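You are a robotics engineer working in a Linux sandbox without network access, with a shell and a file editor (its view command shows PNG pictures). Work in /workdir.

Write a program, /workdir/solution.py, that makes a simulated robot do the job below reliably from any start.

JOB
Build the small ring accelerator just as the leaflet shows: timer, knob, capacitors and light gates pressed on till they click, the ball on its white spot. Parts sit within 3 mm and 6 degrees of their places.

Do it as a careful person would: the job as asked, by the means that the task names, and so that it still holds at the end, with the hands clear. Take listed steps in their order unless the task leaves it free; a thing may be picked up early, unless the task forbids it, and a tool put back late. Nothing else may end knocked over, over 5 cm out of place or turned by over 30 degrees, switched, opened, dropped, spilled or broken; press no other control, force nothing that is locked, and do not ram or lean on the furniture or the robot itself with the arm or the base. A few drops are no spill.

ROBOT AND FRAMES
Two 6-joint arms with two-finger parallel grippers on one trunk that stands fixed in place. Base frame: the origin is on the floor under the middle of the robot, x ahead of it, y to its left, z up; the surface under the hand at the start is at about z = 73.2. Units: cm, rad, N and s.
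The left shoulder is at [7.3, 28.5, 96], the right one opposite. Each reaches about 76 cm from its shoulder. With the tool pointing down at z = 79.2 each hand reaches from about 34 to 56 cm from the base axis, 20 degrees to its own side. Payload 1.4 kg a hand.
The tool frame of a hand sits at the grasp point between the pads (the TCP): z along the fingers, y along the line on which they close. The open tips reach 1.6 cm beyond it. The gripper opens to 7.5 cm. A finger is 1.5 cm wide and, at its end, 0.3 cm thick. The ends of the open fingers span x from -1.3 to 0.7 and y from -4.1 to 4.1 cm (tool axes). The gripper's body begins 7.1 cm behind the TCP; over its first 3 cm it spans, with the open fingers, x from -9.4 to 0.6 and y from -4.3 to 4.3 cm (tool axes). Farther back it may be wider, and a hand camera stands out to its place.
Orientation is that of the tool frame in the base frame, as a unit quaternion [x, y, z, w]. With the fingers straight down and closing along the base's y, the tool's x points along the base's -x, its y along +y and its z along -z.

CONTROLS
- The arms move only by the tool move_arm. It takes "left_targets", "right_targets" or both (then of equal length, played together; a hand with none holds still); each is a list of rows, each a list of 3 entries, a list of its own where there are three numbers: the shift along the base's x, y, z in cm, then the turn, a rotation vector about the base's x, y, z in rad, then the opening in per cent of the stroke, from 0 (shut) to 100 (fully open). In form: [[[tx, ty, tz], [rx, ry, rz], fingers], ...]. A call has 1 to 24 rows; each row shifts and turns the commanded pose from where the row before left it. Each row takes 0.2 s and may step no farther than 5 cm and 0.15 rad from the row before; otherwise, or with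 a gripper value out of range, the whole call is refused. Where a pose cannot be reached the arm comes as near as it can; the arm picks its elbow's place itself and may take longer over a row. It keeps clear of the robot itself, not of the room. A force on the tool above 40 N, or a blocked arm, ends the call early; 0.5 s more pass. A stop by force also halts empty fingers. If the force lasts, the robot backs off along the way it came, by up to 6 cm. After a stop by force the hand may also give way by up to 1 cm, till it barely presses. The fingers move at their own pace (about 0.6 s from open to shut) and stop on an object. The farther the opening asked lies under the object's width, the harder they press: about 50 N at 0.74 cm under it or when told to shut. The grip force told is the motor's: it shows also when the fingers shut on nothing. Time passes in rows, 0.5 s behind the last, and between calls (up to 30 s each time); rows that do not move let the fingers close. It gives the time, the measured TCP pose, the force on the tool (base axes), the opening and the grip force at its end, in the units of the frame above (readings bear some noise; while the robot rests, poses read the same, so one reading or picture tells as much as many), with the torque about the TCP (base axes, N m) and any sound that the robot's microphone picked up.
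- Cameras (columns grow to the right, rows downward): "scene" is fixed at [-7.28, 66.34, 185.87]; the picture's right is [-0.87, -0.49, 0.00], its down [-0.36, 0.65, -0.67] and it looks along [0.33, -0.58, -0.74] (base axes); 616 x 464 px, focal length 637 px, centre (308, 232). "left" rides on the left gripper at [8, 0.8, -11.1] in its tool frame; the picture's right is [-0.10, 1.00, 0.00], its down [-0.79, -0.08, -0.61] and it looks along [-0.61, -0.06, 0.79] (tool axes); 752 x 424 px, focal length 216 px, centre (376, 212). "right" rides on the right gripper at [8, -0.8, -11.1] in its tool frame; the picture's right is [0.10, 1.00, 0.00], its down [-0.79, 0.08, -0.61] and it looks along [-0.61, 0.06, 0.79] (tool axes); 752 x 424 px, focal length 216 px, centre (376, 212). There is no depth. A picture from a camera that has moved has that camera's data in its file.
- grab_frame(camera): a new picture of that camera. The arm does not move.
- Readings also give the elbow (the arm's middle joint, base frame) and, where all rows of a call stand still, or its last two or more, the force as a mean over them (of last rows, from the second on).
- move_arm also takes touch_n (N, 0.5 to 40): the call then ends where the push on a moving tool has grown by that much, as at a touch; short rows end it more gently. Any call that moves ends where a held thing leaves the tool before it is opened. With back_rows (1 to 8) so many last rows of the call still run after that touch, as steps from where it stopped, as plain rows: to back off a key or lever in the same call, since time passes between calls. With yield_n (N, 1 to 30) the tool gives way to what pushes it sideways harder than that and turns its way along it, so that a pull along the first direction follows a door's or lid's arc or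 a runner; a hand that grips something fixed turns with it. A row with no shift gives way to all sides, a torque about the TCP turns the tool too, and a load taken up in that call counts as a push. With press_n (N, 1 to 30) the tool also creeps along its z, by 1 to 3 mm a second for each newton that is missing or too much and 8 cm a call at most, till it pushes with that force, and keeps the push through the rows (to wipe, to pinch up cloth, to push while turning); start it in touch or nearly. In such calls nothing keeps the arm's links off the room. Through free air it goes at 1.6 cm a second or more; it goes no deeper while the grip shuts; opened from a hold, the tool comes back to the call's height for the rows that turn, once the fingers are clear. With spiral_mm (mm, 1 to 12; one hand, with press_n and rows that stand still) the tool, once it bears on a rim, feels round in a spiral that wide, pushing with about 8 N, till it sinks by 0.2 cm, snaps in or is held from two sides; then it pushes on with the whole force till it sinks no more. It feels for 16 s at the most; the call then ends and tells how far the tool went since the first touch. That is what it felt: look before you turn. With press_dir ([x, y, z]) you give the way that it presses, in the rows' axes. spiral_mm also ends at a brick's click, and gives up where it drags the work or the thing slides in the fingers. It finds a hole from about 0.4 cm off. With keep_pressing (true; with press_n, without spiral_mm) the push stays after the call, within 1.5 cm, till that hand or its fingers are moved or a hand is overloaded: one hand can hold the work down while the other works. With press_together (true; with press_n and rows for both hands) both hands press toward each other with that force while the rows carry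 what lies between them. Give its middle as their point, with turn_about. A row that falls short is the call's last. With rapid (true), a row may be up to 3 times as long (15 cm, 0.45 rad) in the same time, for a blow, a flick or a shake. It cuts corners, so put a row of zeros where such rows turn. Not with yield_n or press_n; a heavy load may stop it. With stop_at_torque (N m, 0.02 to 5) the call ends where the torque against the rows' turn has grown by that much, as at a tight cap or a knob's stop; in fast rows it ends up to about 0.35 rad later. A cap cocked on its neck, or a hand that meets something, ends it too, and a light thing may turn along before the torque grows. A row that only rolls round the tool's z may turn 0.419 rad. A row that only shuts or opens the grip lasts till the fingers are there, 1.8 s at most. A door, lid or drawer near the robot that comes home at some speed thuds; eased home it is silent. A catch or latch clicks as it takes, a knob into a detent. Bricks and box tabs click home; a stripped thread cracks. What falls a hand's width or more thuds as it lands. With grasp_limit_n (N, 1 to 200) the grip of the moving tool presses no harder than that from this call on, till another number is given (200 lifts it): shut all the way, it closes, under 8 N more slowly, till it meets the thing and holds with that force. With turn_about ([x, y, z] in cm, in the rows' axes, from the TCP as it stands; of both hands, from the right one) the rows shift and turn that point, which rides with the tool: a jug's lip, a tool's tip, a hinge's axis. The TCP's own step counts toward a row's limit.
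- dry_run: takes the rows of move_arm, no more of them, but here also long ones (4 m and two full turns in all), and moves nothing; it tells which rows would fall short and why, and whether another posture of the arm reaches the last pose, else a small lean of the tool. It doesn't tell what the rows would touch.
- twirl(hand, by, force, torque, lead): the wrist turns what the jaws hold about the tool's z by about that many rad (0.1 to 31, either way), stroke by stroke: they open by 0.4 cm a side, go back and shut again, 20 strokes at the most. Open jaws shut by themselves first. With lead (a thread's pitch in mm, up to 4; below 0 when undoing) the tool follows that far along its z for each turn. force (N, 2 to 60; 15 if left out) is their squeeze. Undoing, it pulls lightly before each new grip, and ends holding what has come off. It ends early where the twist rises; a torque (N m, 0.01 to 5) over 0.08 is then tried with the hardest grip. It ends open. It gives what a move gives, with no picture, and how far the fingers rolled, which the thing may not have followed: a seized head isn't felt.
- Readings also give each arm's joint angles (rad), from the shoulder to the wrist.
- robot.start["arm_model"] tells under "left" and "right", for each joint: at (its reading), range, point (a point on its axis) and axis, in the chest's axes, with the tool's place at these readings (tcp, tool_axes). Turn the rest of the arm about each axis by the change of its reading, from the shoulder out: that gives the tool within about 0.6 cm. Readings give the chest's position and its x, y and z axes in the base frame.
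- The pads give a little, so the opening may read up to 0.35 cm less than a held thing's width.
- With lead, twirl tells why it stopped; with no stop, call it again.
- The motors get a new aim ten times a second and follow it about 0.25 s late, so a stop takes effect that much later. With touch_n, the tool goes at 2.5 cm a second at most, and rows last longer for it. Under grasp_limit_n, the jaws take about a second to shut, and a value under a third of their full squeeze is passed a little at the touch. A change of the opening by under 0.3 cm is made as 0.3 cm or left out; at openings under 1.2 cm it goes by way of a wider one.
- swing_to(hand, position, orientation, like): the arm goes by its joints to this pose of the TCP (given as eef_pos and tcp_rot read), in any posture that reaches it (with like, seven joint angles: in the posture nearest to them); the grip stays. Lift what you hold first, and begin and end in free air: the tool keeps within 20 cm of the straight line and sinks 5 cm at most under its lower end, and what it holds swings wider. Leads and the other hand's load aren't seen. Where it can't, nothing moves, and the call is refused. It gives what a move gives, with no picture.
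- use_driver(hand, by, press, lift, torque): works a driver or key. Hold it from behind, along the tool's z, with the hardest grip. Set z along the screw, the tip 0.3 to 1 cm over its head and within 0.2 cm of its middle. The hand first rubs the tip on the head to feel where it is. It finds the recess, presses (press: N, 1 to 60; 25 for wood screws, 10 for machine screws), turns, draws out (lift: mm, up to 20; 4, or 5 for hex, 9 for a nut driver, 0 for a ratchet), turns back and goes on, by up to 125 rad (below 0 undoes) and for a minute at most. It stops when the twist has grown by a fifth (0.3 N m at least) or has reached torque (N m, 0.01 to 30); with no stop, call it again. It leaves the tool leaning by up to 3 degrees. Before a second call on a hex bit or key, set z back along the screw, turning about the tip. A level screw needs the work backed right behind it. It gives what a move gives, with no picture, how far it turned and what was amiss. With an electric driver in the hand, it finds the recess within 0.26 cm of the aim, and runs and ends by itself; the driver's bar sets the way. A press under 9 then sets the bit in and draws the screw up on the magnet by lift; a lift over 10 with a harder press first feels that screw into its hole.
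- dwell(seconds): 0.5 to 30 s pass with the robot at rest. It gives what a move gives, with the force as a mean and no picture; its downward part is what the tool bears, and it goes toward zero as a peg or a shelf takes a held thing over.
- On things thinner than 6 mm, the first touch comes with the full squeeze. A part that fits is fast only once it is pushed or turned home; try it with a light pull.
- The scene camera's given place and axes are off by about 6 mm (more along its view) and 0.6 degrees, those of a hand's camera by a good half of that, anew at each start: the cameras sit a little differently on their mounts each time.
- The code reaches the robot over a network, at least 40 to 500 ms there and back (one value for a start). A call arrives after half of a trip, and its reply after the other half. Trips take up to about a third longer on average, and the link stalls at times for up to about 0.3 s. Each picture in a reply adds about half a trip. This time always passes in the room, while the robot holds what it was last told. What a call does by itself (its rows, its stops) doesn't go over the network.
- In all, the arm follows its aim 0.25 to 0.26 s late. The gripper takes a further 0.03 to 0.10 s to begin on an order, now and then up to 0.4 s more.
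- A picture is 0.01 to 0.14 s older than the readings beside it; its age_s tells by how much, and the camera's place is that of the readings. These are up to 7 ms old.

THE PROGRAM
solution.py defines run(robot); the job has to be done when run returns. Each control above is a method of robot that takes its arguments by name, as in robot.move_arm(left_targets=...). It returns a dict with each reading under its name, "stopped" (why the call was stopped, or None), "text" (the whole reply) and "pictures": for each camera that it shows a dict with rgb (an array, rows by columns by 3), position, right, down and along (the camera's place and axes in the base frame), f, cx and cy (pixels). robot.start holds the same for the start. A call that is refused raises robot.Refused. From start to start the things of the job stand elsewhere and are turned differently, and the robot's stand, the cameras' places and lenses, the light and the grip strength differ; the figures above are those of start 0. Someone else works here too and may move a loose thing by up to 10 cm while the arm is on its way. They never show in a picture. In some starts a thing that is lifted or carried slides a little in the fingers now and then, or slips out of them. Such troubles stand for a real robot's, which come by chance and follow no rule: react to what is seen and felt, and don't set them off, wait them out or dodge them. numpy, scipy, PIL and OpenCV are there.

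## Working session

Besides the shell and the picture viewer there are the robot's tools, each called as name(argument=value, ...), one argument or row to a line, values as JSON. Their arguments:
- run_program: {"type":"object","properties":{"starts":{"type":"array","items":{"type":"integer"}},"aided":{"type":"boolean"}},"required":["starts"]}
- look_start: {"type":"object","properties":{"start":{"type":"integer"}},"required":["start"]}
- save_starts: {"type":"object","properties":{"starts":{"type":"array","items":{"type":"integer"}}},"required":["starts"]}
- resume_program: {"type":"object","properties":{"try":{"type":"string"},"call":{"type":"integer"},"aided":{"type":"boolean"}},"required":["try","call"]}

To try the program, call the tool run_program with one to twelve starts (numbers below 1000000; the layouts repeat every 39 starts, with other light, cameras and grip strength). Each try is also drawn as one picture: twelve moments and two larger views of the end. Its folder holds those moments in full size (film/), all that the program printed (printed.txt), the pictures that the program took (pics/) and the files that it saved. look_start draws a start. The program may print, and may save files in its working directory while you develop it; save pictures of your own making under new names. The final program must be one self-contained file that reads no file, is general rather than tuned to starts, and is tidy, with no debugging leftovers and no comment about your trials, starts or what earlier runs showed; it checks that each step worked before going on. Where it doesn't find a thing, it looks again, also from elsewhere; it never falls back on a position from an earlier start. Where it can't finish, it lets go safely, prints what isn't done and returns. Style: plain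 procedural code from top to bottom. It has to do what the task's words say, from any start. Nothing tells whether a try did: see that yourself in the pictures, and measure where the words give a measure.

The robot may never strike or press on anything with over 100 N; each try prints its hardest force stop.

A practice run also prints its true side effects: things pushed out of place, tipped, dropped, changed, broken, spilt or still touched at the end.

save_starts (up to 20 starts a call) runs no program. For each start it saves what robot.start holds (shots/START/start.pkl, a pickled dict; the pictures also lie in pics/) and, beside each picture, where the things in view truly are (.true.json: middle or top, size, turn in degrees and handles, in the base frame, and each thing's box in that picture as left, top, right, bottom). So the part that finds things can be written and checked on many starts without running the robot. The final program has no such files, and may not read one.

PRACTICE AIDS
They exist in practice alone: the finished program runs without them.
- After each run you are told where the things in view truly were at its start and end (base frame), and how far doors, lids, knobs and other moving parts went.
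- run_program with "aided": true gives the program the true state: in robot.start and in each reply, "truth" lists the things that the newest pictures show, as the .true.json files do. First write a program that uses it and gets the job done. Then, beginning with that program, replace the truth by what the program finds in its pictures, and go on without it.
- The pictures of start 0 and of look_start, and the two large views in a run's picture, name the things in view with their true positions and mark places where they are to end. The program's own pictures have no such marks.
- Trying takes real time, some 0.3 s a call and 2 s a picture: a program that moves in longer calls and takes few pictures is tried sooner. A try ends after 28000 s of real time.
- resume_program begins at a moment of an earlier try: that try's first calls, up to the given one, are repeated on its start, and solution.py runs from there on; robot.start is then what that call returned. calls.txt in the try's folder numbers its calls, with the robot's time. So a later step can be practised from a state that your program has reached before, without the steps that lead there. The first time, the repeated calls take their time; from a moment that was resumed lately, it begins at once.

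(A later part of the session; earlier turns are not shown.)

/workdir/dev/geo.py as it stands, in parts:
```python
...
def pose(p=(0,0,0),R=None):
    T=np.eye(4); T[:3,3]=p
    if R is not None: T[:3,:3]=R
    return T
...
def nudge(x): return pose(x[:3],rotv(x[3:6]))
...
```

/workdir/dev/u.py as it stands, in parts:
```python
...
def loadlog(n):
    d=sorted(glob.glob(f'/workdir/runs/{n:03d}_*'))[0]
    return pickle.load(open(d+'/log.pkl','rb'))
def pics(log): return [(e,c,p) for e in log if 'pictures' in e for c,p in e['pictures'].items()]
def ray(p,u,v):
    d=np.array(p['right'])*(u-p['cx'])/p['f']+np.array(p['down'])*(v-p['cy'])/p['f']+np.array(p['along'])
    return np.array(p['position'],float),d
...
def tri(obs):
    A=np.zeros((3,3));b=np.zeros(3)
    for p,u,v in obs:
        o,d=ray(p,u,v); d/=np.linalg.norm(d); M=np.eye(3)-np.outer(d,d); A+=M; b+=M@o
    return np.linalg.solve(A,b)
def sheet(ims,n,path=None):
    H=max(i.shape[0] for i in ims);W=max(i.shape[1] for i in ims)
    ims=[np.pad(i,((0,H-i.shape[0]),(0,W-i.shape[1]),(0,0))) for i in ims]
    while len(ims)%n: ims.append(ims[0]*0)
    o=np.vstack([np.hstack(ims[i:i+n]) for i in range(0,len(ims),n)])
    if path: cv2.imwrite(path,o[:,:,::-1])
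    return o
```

run_program(
  starts=[4],
)

```text
start 4: the program ran to its end; ended at 101 s after 107 calls; force stops 0; side effects: none; picture: runs/006_start4/film.png
truly, at the start (base frame, cm): ring board middle [41.2, -23.7, 74.7], turned -92.0 degrees; track curve middle [23.9, 3.7, 74.5], turned 179.0 degrees; track curve middle [33.7, 9.4, 74.5], turned -160.0 degrees; track curve middle [46.9, 7.6, 74.5], turned -3.0 degrees; track curve middle [58.8, 4.4, 74.5], turned -143.0 degrees; orange coil stage middle [31.6, -67.2, 75.6], turned -20.0 degrees; blue coil stage middle [27.4, -49.7, 75.6], turned -88.0 degrees; lock clip middle [25.6, 23.1, 74.9], turned -73.0 degrees; lock clip middle [40.0, 22.9, 74.9], turned -111.0 degrees; lock clip middle [34.6, 26.0, 74.8], turned 150.0 degrees; lock clip middle [51.2, 22.8, 74.9], turned -36.0 degrees; lock clip middle [51.3, 28.8, 74.7], turned 165.0 degrees; lock clip middle [58.6, 22.4, 74.9], turned 58.0 degrees; running ball middle [40.6, -70.0, 73.9], turned -163.0 degrees; light gate middle [52.2, -54.2, 73.9], turned -43.0 degrees; light gate middle [58.7, -54.8, 73.9], turned 54.0 degrees
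truly, at the end (base frame, cm): ring board middle [41.2, -23.7, 74.7], turned -92.0 degrees; track curve middle [23.9, 3.7, 74.5], turned 179.0 degrees; track curve middle [33.7, 9.4, 74.5], turned -160.0 degrees; track curve middle [46.9, 7.6, 74.5], turned -3.0 degrees; track curve middle [58.8, 4.4, 74.5], turned -143.0 degrees; orange coil stage middle [31.6, -67.2, 75.6], turned -20.0 degrees; blue coil stage middle [27.4, -49.7, 75.6], turned -88.0 degrees; lock clip middle [25.6, 23.1, 74.9], turned -73.0 degrees; lock clip middle [40.0, 22.9, 74.9], turned -111.0 degrees; lock clip middle [34.6, 26.0, 74.8], turned 150.0 degrees; lock clip middle [51.2, 22.8, 74.9], turned -36.0 degrees; lock clip middle [51.3, 28.8, 74.7], turned 165.0 degrees; lock clip middle [58.6, 22.4, 74.9], turned 58.0 degrees; light gate middle [52.2, -54.2, 73.9], turned -43.0 degrees; light gate middle [58.7, -54.8, 73.9], turned 54.0 degrees; film capacitor middle [48.8, -46.0, 74.3], turned 97.0 degrees
4, -23.46, 75.84] [-0.099, 0.995, 0.0, 0.004] F [-1.0, -0.6, 0.2] 0.0 43.9 None []
up 74.7 [35.51, -23.5, 78.64] [-0.099, 0.995, -0.001, 0.001] F [-0.1, -0.7, -0.6] 0.0 43.5 None []
touch 76.9 [35.7, -23.49, 75.91] [-0.098, 0.995, 0.001, 0.006] F [0.7, 0.6, 0.1] 0.0 43.7 stopped in row 8 (right hand): the force on the tool changed by as much as was asked; the commanded pose now lies on the row's line, as far along as the tool got ["stopped in row 8 (right hand): the force on the tool changed by as much as was asked; the commanded pose now lies on the row's line, as far along as the tool got"]
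press 78.4 [35.71, -23.57, 75.75] [-0.098, 0.995, 0.0, 0.008] F [-1.1, 0.1, 9.0] 0.0 43.7 None []
time_s: 78.4
left_eef_pos: [35.66, 48.03, 94.92]
left_tcp_rot: [0.0, 1.0, 0.006, 0.002]
left_ft_force: [-0.1, -0.5, -0.3]
left_mean force: [-0.06, 0.02, -0.04]
left_torque: [-0.01, 0.0, 0.01]
left_opening: 7.49
left_finger_force: 0.1
left_joint angles: [-0.483, 0.435, 0.0, 1.415, 1.283, 1.58, -0.483]
left_elbow: [17.61, 36.09, 119.89]
right_eef_pos: [35.71, -23.57, 75.75]
right_tcp_rot: [-0.098, 0.995, 0.0, 0.008]
right_ft_force: [-1.1, 0.1, 9.0]
right_mean force: [-0.31, -0.07, 6.66]
right_torque: [0.01, -0.03, 0.04]
right_opening: 0.0
right_finger_force: 43.7
right_joint angles: [0.213, 0.595, 0.0, 2.012, 0.518, 1.573, 0.017]
right_elbow: [22.41, -26.48, 117.9]
right joints allow a turn about the tool's z of: [2.094, -2.094]
chest position: [-0.02, 0.01, 96.0]
chest axes: [[1.0, 0.0, 0.0001], [0.0, 1.0, -0.0001], [-0.0001, 0.0001, 1.0]]
dwell 79.5 [35.7, -23.55, 75.74] [-0.098, 0.995, 0.0, 0.007] F [0.2, 0.7, 8.4] 0.0 43.8 None []
press 81.1 [35.72, -23.48, 75.57] [-0.098, 0.995, -0.001, -0.001] F [-0.6, -0.5, 21.2] 0.0 43.7 None []
dwell 82.1 [35.72, -23.5, 75.57] [-0.098, 0.995, -0.001, -0.001] F [-0.5, -0.3, 20.3] 0.0 43.7 None []
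up 83.3 [35.81, -23.25, 77.13] [-0.098, 0.995, 0.0, 0.005] F [1.5, 0.2, 0.1] 0.0 44.2 None []
mv left [36 18 92] err [ 0.31  0.15 -0.02] [0.122 0.365 0.455] F [1.3, 0.0, 0.7] None []
mv right [40 -3 84] err [-0.14 -0.33  0.45] [ 0.034 -0.109 -0.079] F [-0.8, -1.3, -0.4] None []
mv right [40 -3 84] err [-0.26  0.   -0.69] [0.026 0.472 0.551] F [0.7, 0.9, -0.4] None []
mv right [40 -3 84] err [ 0.14 -0.08  0.31] [ 0.162  0.162 -0.603] F [0.0, 0.4, -0.1] None []
mv right [40 -3 84] err [-0.08  0.06 -0.31] [-0.372  0.292 -0.194] F [0.9, 1.2, 0.0] None []
mv right [40 -3 88] err [0.02 0.16 0.07] [-0.26  -0.121  0.367] F [0.7, 1.6, -0.1] None []
```

```bash
cd /workdir; head -90 runs/006_start4/printed.txt | cut -c1-125 | grep -v "^left\|^chest\|^right_el\|^right j" | sed 's/ 0.0 4[34].. None \[\]//; s/None \[\]//' | head -78; grep "^touch\|^up" runs/006_start4/printed.txt | cut -c1-120; cd dev; python3 -c "
from u import *
A=pics(loadlog(6))
o=[p['rgb'][::-1,::-1][100:290,200:560] for e,c,p in A if e['tag']=='picopen']
g=[p['rgb'][::-1,::-1] for e,c,p in A if e['tag']=='picgrip']
sheet([cv2.resize(i,None,fx=2.5,fy=2.5,interpolation=cv2.INTER_CUBIC) for i in (o[0],o[2],o[3],o[4])],2,'../v/a.png')
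sheet([i[100:,150:650] for i in g],3,'../v/b.png')
"
```

```text
mv right [ 30 -45  95] err [ 0.03 -0.1  -0.11] [-0.344 -0.115  0.115] F [-2.4, 0.8, -0.6] 
mv right [ 36 -22  80] err [ 0.06 -0.05  0.25] [ 0.456  0.046 -0.209] F [2.6, 1.6, -0.5] 
dwell 4.2 [36.0, -21.98, 80.23] [-0.099, 0.995, 0.004, 0.001] F [0.2, -0.7, 0.3] 7.49 0.0 
dwell 5.2 [36.0, -21.98, 80.22] [-0.099, 0.995, 0.004, 0.001] F [0.0, -0.5, 0.2] 7.49 0.1 
dwell 6.3 [35.99, -21.98, 80.22] [-0.099, 0.995, 0.003, 0.0] F [0.0, 0.4, 0.7] 7.49 0.0 
 7.5 [35.99, -21.98, 80.22] [-0.099, 0.995, 0.003, 0.0] F [0.2, 0.6, -0.2] 7.49 0.1 
 8.9 [35.99, -21.98, 80.23] [-0.099, 0.995, 0.004, 0.0] F [1.1, -0.4, -0.1] 5.59 0.0 
 10.4 [35.99, -21.99, 80.23] [-0.099, 0.995, 0.004, 0.0] F [-0.3, 0.2, 0.5] 3.8 0.2 
 11.8 [35.99, -21.99, 80.23] [-0.099, 0.995, 0.004, 0.0] F [-0.7, -0.1, -0.2] 1.9 0.1 
 13.3 [35.99, -21.99, 80.23] [-0.099, 0.995, 0.004, 0.0] F [0.5, -0.3, -0.3]
(0.1, 0, 0) 14.1 [35.97, -21.9, 80.22] [-0.1, 0.995, 0.004, 0.0] F [0.5, 0.8, -1.5]
(0.1, 0, 0) 14.9 [36.01, -21.96, 80.14] [-0.099, 0.995, 0.004, 0.0] F [-0.6, -0.2, -0.1]
(0.1, 0, 0) 15.7 [36.2, -21.92, 80.13] [-0.099, 0.995, 0.004, 0.0] F [-0.8, -0.5, 0.2]
(0.1, 0, 0) 16.5 [36.26, -21.95, 80.12] [-0.098, 0.995, 0.004, 0.0] F [-1.9, -1.1, -0.1]
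(0.1, 0, 0) 17.3 [36.36, -21.89, 80.17] [-0.099, 0.995, 0.005, 0.001] F [-1.4, 0.3, 0.0]
(0.1, 0, 0) 18.0 [36.42, -21.9, 80.15] [-0.098, 0.995, 0.005, 0.001] F [-0.2, -0.9, -0.3]
(0.1, 0, 0) 18.8 [36.59, -21.86, 80.22] [-0.098, 0.995, 0.005, 0.002] F [-0.7, -0.1, 0.5]
(-0.1, 0, 0) 19.6 [36.61, -21.86, 80.22] [-0.098, 0.995, 0.005, 0.002] F [-1.6, 0.1, -0.1]
(-0.1, 0, 0) 20.3 [36.6, -21.83, 80.22] [-0.099, 0.995, 0.005, 0.002] F [-0.3, 0.2, 0.2]
(-0.1, 0, 0) 21.1 [36.6, -21.85, 80.22] [-0.099, 0.995, 0.005, 0.002] F [0.9, 0.0, -0.3]
(-0.1, 0, 0) 21.8 [36.47, -21.86, 80.14] [-0.099, 0.995, 0.004, 0.0] F [0.1, 0.7, 0.0]
(-0.1, 0, 0) 22.6 [36.27, -22.01, 79.99] [-0.098, 0.995, 0.004, -0.001] F [1.0, 1.1, -0.3]
(-0.1, 0, 0) 23.4 [36.1, -21.97, 79.89] [-0.099, 0.995, 0.003, -0.002] F [0.6, 0.9, 0.7]
(-0.1, 0, 0) 24.1 [36.05, -21.9, 79.91] [-0.099, 0.995, 0.004, -0.002] F [3.2, 0.8, -1.0]
(0, 0.1, 0) 24.9 [36.06, -21.87, 79.94] [-0.099, 0.995, 0.004, -0.002] F [0.2, -0.1, -0.5]
(0, 0.1, 0) 25.7 [35.94, -21.86, 79.93] [-0.099, 0.995, 0.003, -0.003] F [-2.0, -1.4, 0.4]
(0, 0.1, 0) 26.4 [35.92, -21.75, 79.99] [-0.099, 0.995, 0.004, -0.002] F [-0.5, -0.9, -0.4]
(0, 0.1, 0) 27.2 [35.96, -21.56, 80.04] [-0.099, 0.995, 0.004, -0.002] F [0.0, 0.4, -0.6]
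(0, 0.1, 0) 27.9 [35.96, -21.54, 80.04] [-0.099, 0.995, 0.004, -0.002] F [-1.0, -0.5, -0.5]
(0, 0.1, 0) 28.7 [35.87, -21.38, 80.05] [-0.099, 0.995, 0.004, -0.002] F [-1.5, -0.9, 0.5]
(0, 0.1, 0) 29.5 [35.9, -21.33, 80.05] [-0.099, 0.995, 0.004, -0.001] F [1.1, 0.1, -0.8]
(0, -0.1, 0) 30.2 [35.89, -21.37, 80.04] [-0.099, 0.995, 0.004, -0.002] F [-1.6, 0.5, -0.3]
(0, -0.1, 0) 31.0 [35.93, -21.38, 80.03] [-0.098, 0.995, 0.004, -0.001] F [0.0, 0.5, -0.2]
(0, -0.1, 0) 31.8 [35.93, -21.38, 80.03] [-0.098, 0.995, 0.004, -0.001] F [-0.1, 0.0, 0.3]
(0, -0.1, 0) 32.5 [35.97, -21.45, 80.03] [-0.099, 0.995, 0.004, -0.001] F [-0.2, -0.3, 0.2]
(0, -0.1, 0) 33.3 [35.97, -21.58, 80.01] [-0.099, 0.995, 0.004, -0.001] F [-0.3, 0.0, -0.1]
(0, -0.1, 0) 34.1 [35.89, -21.79, 79.92] [-0.099, 0.995, 0.004, -0.003] F [-1.6, -0.5, -0.5]
(0, -0.1, 0) 34.8 [35.91, -21.78, 80.0] [-0.099, 0.995, 0.004, -0.002] F [0.1, 0.2, -1.4]
(0, 0, 0.1) 35.6 [35.9, -21.79, 80.02] [-0.099, 0.995, 0.004, -0.002] F [-0.1, -0.1, -1.0]
(0, 0, 0.1) 36.4 [35.9, -21.79, 80.02] [-0.099, 0.995, 0.004, -0.002] F [0.4, -0.3, -0.9]
(0, 0, 0.1) 37.1 [35.89, -21.79, 80.24] [-0.099, 0.995, 0.004, 0.0] F [1.4, 1.1, 0.1]
(0, 0, 0.1) 37.9 [35.86, -21.84, 80.27] [-0.099, 0.995, 0.004, -0.001] F [2.3, 0.8, -1.3]
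(0, 0, 0.1) 38.6 [35.82, -21.93, 80.44] [-0.099, 0.995, 0.003, -0.004] F [-0.6, -0.1, 0.1]
(0, 0, 0.1) 39.4 [35.79, -21.89, 80.48] [-0.099, 0.995, 0.003, -0.004] F [0.5, 0.2, 0.1]
(0, 0, 0.1) 40.2 [35.76, -21.93, 80.61] [-0.099, 0.995, 0.003, -0.004] F [-0.6, -0.5, -0.8]
(0, 0, -0.1) 40.9 [35.77, -21.91, 80.6] [-0.099, 0.995, 0.003, -0.004] F [-0.5, 0.3, -0.6]
(0, 0, -0.1) 41.7 [35.92, -21.85, 80.57] [-0.099, 0.995, 0.004, -0.001] F [0.6, 0.5, 0.5]
(0, 0, -0.1) 42.5 [35.91, -21.85, 80.57] [-0.099, 0.995, 0.004, -0.001] F [0.2, -0.2, -0.7]
(0, 0, -0.1) 43.2 [35.93, -21.84, 80.52] [-0.099, 0.995, 0.004, 0.0] F [-0.6, 0.0, 0.5]
(0, 0, -0.1) 44.0 [36.05, -21.79, 80.51] [-0.1, 0.995, 0.005, 0.002] F [-0.1, 0.1, 0.2]
(0, 0, -0.1) 44.8 [36.08, -21.82, 80.39] [-0.099, 0.995, 0.005, 0.002] F [0.3, 0.3, 0.4]
(0, 0, -0.1) 45.5 [36.0, -21.81, 80.25] [-0.099, 0.995, 0.005, 0.002] F [1.0, -0.2, 0.0]
(0, 0, 0.005) 46.3 [35.99, -21.83, 80.26] [-0.099, 0.995, 0.005, 0.002] F [0.5, -0.5, 0.4]
(0, 0, 0.005) 47.0 [36.03, -21.88, 80.11] [-0.101, 0.995, 0.003, -0.001] F [2.3, 1.3, 0.3]
(0, 0, 0.005) 47.8 [36.04, -21.89, 80.09] [-0.106, 0.994, 0.003, -0.001] F [-0.1, 0.5, -0.3]
(0, 0, 0.005) 48.6 [36.05, -21.87, 80.09] [-0.106, 0.994, 0.003, 0.0] F [0.7, 1.0, -0.9]
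(0, 0, 0.005) 49.3 [36.02, -21.82, 80.09] [-0.111, 0.994, 0.003, 0.0] F [0.5, 0.8, 0.1]
(0, 0, -0.005) 50.1 [36.02, -21.83, 80.09] [-0.111, 0.994, 0.003, 0.0] F [-0.2, -0.8, -0.3]
(0, 0, -0.005) 50.9 [35.96, -21.85, 80.06] [-0.107, 0.994, 0.003, -0.001] F [-0.4, -0.5, -0.4]
(0, 0, -0.005) 51.6 [35.99, -21.9, 80.1] [-0.104, 0.995, 0.003, -0.002] F [0.5, -0.1, 0.4]
(0, 0, -0.005) 52.4 [36.01, -21.85, 80.14] [-0.105, 0.995, 0.003, -0.001] F [1.6, 0.3, 0.2]
(0, 0, -0.005) 53.2 [36.01, -21.87, 80.12] [-0.101, 0.995, 0.003, -0.001] F [-0.3, 0.1, -0.1]
(0, 0.005, 0) 53.9 [36.01, -21.87, 80.12] [-0.101, 0.995, 0.003, -0.001] F [0.6, 0.0, -0.1]
(0, 0.005, 0) 54.7 [35.97, -21.85, 80.17] [-0.1, 0.995, 0.003, -0.004] F [1.5, 0.0, -0.2]
(0, 0.005, 0) 55.5 [35.9, -21.87, 80.09] [-0.101, 0.995, 0.004, -0.007] F [-2.0, 0.0, 1.2]
(0, 0.005, 0) 56.2 [35.93, -21.92, 80.06] [-0.1, 0.995, 0.004, -0.008] F [-1.1, 0.1, 0.3]
(0, 0.005, 0) 57.0 [35.95, -21.88, 80.1] [-0.1, 0.995, 0.003, -0.01] F [-0.1, -0.2, 1.3]
(0, -0.005, 0) 57.7 [35.97, -21.92, 80.14] [-0.1, 0.995, 0.003, -0.011] F [-1.2, -1.3, 0.3]
(0, -0.005, 0) 58.5 [36.02, -21.89, 80.14] [-0.1, 0.995, 0.003, -0.009] F [0.2, 0.2, -0.1]
(0, -0.005, 0) 59.3 [35.93, -21.93, 79.94] [-0.1, 0.995, 0.003, -0.007] F [0.5, 0.5, 0.2]
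(0, -0.005, 0) 60.0 [35.93, -21.96, 79.94] [-0.1, 0.995, 0.003, -0.007] F [0.7, 0.7, -0.3]
(0, -0.005, 0) 60.8 [35.86, -21.84, 79.98] [-0.101, 0.995, 0.003, -0.005] F [1.0, 0.9, -0.9]
mv right [ 35.5 -23.5  79. ] err [ 0.    0.1  -0.02] [ 0.251 -0.205 -0.095] F [0.9, 0.6, 0.6] 
touch2 62.8 [35.48, -23.43, 78.51] [-0.098, 0.995, 0.002, 0.003] F [-2.1, -0.7, 0.7] 0.0 43.9 stopped in row 3 (right hand): 
time_s: 62.8
right_eef_pos: [35.48, -23.43, 78.51]
right_tcp_rot: [-0.098, 0.995, 0.002, 0.003]
right_ft_force: [-2.1, -0.7, 0.7]
touch2 62.8 [35.48, -23.43, 78.51] [-0.098, 0.995, 0.002, 0.003] F [-2.1, -0.7, 0.7] 0.0 43.9 stopped in row 3 (right ha
up 64.9 [35.5, -23.5, 81.26] [-0.098, 0.995, 0.002, 0.002] F [-1.8, 0.5, -0.3] 0.0 44.1 None []
touch4 68.0 [35.77, -23.4, 75.82] [-0.099, 0.995, 0.002, 0.007] F [0.6, -0.4, 2.0] 0.0 42.9 None []
up 70.1 [35.42, -23.59, 78.35] [-0.098, 0.995, 0.002, 0.002] F [0.1, -0.5, -0.5] 0.0 44.5 None []
touch8 72.6 [35.49, -23.45, 75.85] [-0.099, 0.995, 0.002, 0.004] F [0.2, 0.6, 0.2] 0.0 43.9 stopped in row 9 (right hand
up 74.7 [35.51, -23.5, 78.64] [-0.099, 0.995, -0.001, 0.001] F [-0.1, -0.7, -0.6] 0.0 43.5 None []
touch 76.9 [35.7, -23.49, 75.91] [-0.098, 0.995, 0.001, 0.006] F [0.7, 0.6, 0.1] 0.0 43.7 stopped in row 8 (right hand):
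up 83.3 [35.81, -23.25, 77.13] [-0.098, 0.995, 0.0, 0.005] F [1.5, 0.2, 0.1] 0.0 44.2 None []
```

View /workdir/v/a.png

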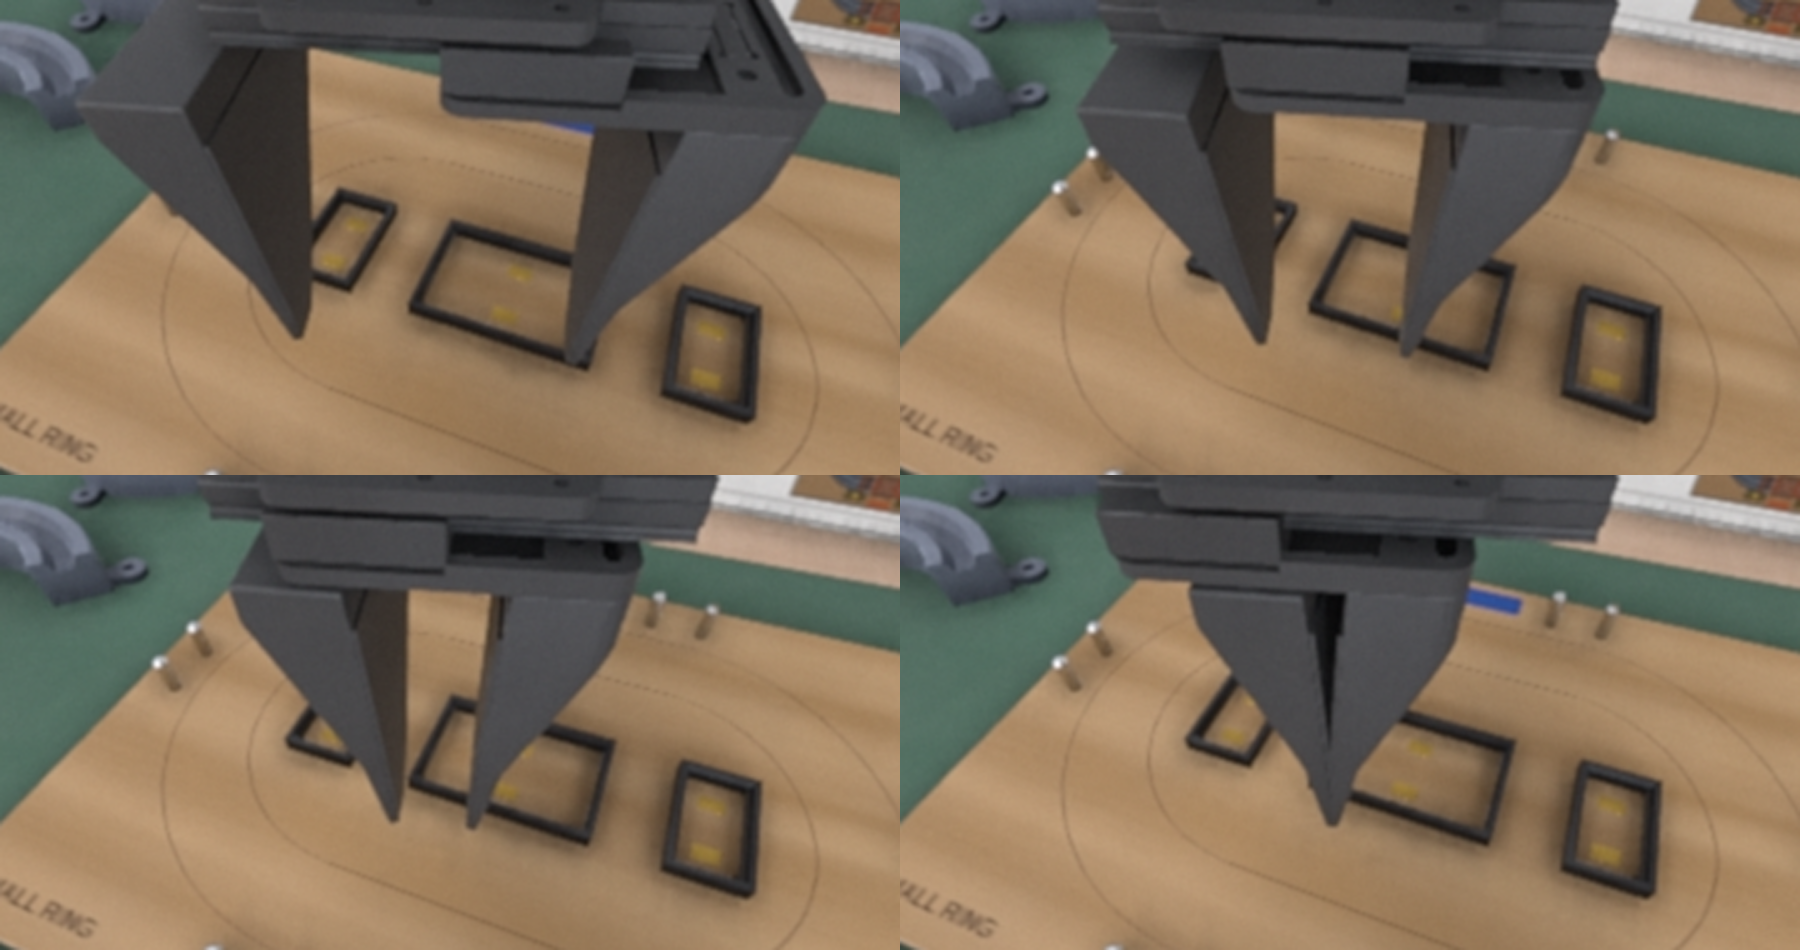

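View /workdir/v/b.png

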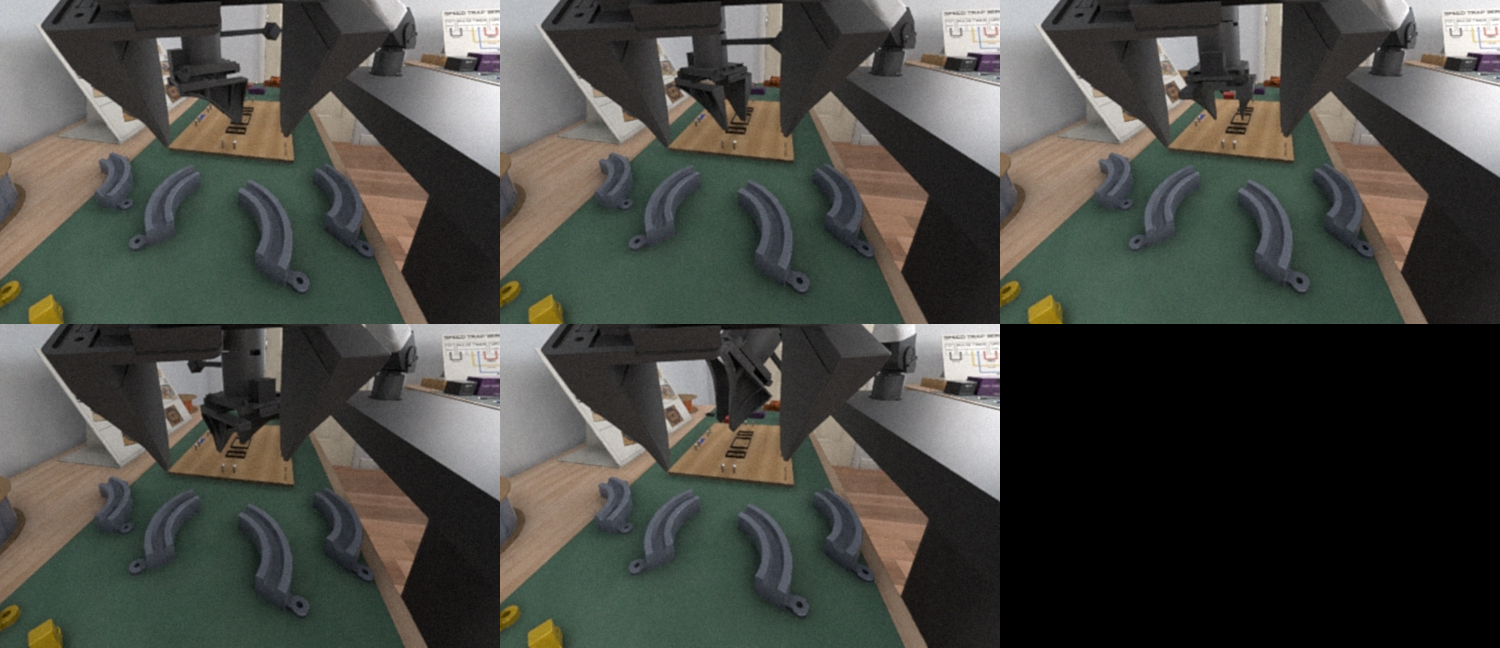

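```bash
cd /workdir/dev; cat >> u.py <<'E'
def grid(rgb,x0,y0,x1,y1,z,step=10,gamma=1.0):
    a=(255*(rgb[y0:y1,x0:x1]/255.)**gamma).astype(np.uint8)
    a=cv2.resize(a,None,fx=z,fy=z,interpolation=cv2.INTER_CUBIC)
    for x in range(-(-x0//step)*step,x1,step):
        for y in range(-(-y0//step)*step,y1,step): cv2.circle(a,(int((x-x0+.5)*z),int((y-y0+.5)*z)),1,(255,0,0),-1)
        if x%(2*step)==0: cv2.putText(a,str(x),(int((x-x0+.5)*z)-14,12),0,.45,(255,255,0),1)
    for y in range(-(-y0//step)*step,y1,step): cv2.putText(a,str(y),(0,int((y-y0+.5)*z)+4),0,.45,(255,255,0),1)
    return a
E
python3 -c "
from u import *
A=pics(loadlog(6))
o=[p['rgb'] for e,c,p in A if e['tag']=='picopen']
g=[p['rgb'] for e,c,p in A if e['tag']=='picgrip']
sheet([grid(o[0],210,165,540,345,3.4,gamma=.7),grid(o[3],265,165,485,345,3.4,gamma=.7)],2)[:,:1880]
cv2.imwrite('../v/a.png',sheet([grid(o[0],210,165,540,345,3.4,gamma=.7),grid(o[3],265,165,485,345,3.4,gamma=.7)],2)[:,:1880,::-1])
"
```

```text
(no output)
```

View /workdir/v/a.png

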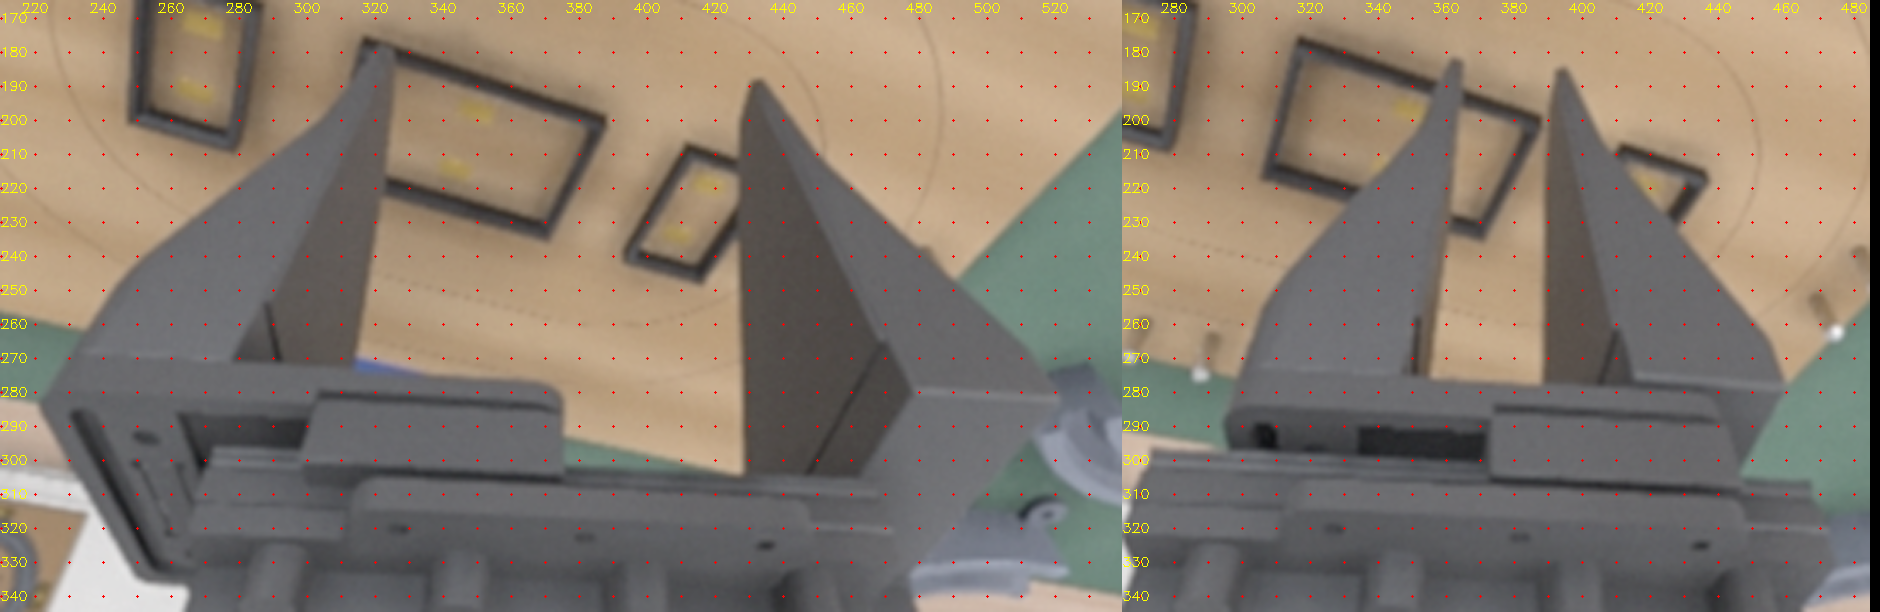

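```bash
cd /workdir/dev; cat > t.py <<'E'
from u import *
from geo import *
NOM=pose([8.05,-.805,-11.15],np.array([[0.0975,-0.7873,-0.609],[0.9952,0.0771,0.0597],[0,-0.6119,0.791]])); NOM[:3,:3]=Rot.from_matrix(NOM[:3,:3]).as_matrix()
MT=pose([7.99,-.756,-11.18],NOM[:3,:3])@nudge(np.r_[-.2,.23,-.68,np.radians([.33,.2,.1])])
print(MT)
def cam(dy): return dict(position=MT[:3,3]-[0,dy,0],right=MT[:3,0],down=MT[:3,1],along=MT[:3,2],f=215.7,cx=375.5,cy=211.5)
for n,a,b in (('tip',(433,188),(394.5,185)),('ni',(469,265),(410.5,262)),('it',(479,279),(415.5,275.5)),('ot',(521,282),(459.5,278.5)),('b1',(452,212),(408,210)),('b2',(509,262),(454,261)),('fi',(428,200),(391,196))):
    print(n,tri([(cam(7.49/2),*a),(cam(.95),*b)]))
for n,a,b in (('tip',(322.5,178.5),(363,182)),('ni',(288,253.5),(351.5,257.5)),('ot',(232,268),(301.5,274)),('corner',(221,283),(295,289))):
    print(n,tri([(cam(-7.49/2),*a),(cam(-.95),*b)]))
for uv in ((428,200),(428,240),(429,303)):
    o,d=ray(cam(7.49/2),*uv); print(o+d*(-o[1]/d[1]))
for uv in ((326,190),(321,230),(314.5,269)):
    o,d=ray(cam(-7.49/2),*uv); print(o+d*(-o[1]/d[1]))
A=pics(loadlog(6))
g=[p['rgb'] for e,c,p in A if e['tag']=='picgrip']
sheet([grid(i[::-1,::-1],300,110,450,260,4,gamma=.6) for i in (g[0],g[2],g[3])],3,'../v/a.png')
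E
python3 t.py
```

```text
[[  0.098  -0.791  -0.604   8.204]
 [  0.995   0.076   0.063  -0.978]
 [ -0.004  -0.607   0.794 -11.859]
 [  0.      0.      0.      1.   ]]
tip [0.572 0.235 1.466]
ni [ 0.503  0.484 -5.35 ]
it [ 0.69   0.543 -6.235]
ot [ 0.626  2.497 -6.213]
b1 [ 0.444  0.903 -1.176]
b2 [ 0.423  2.682 -4.996]
fi [-0.423  0.12   1.453]
tip [ 0.661 -0.108  1.346]
ni [ 0.612 -0.337 -5.411]
ot [ 0.49  -2.318 -6.295]
corner [ 0.455 -2.391 -6.974]
[-0.241  0.     1.105]
[-2.064  0.    -1.162]
[-4.447  0.    -4.451]
[-0.547  0.     1.815]
[-2.375  0.    -0.571]
[-3.541  0.    -3.027]
```

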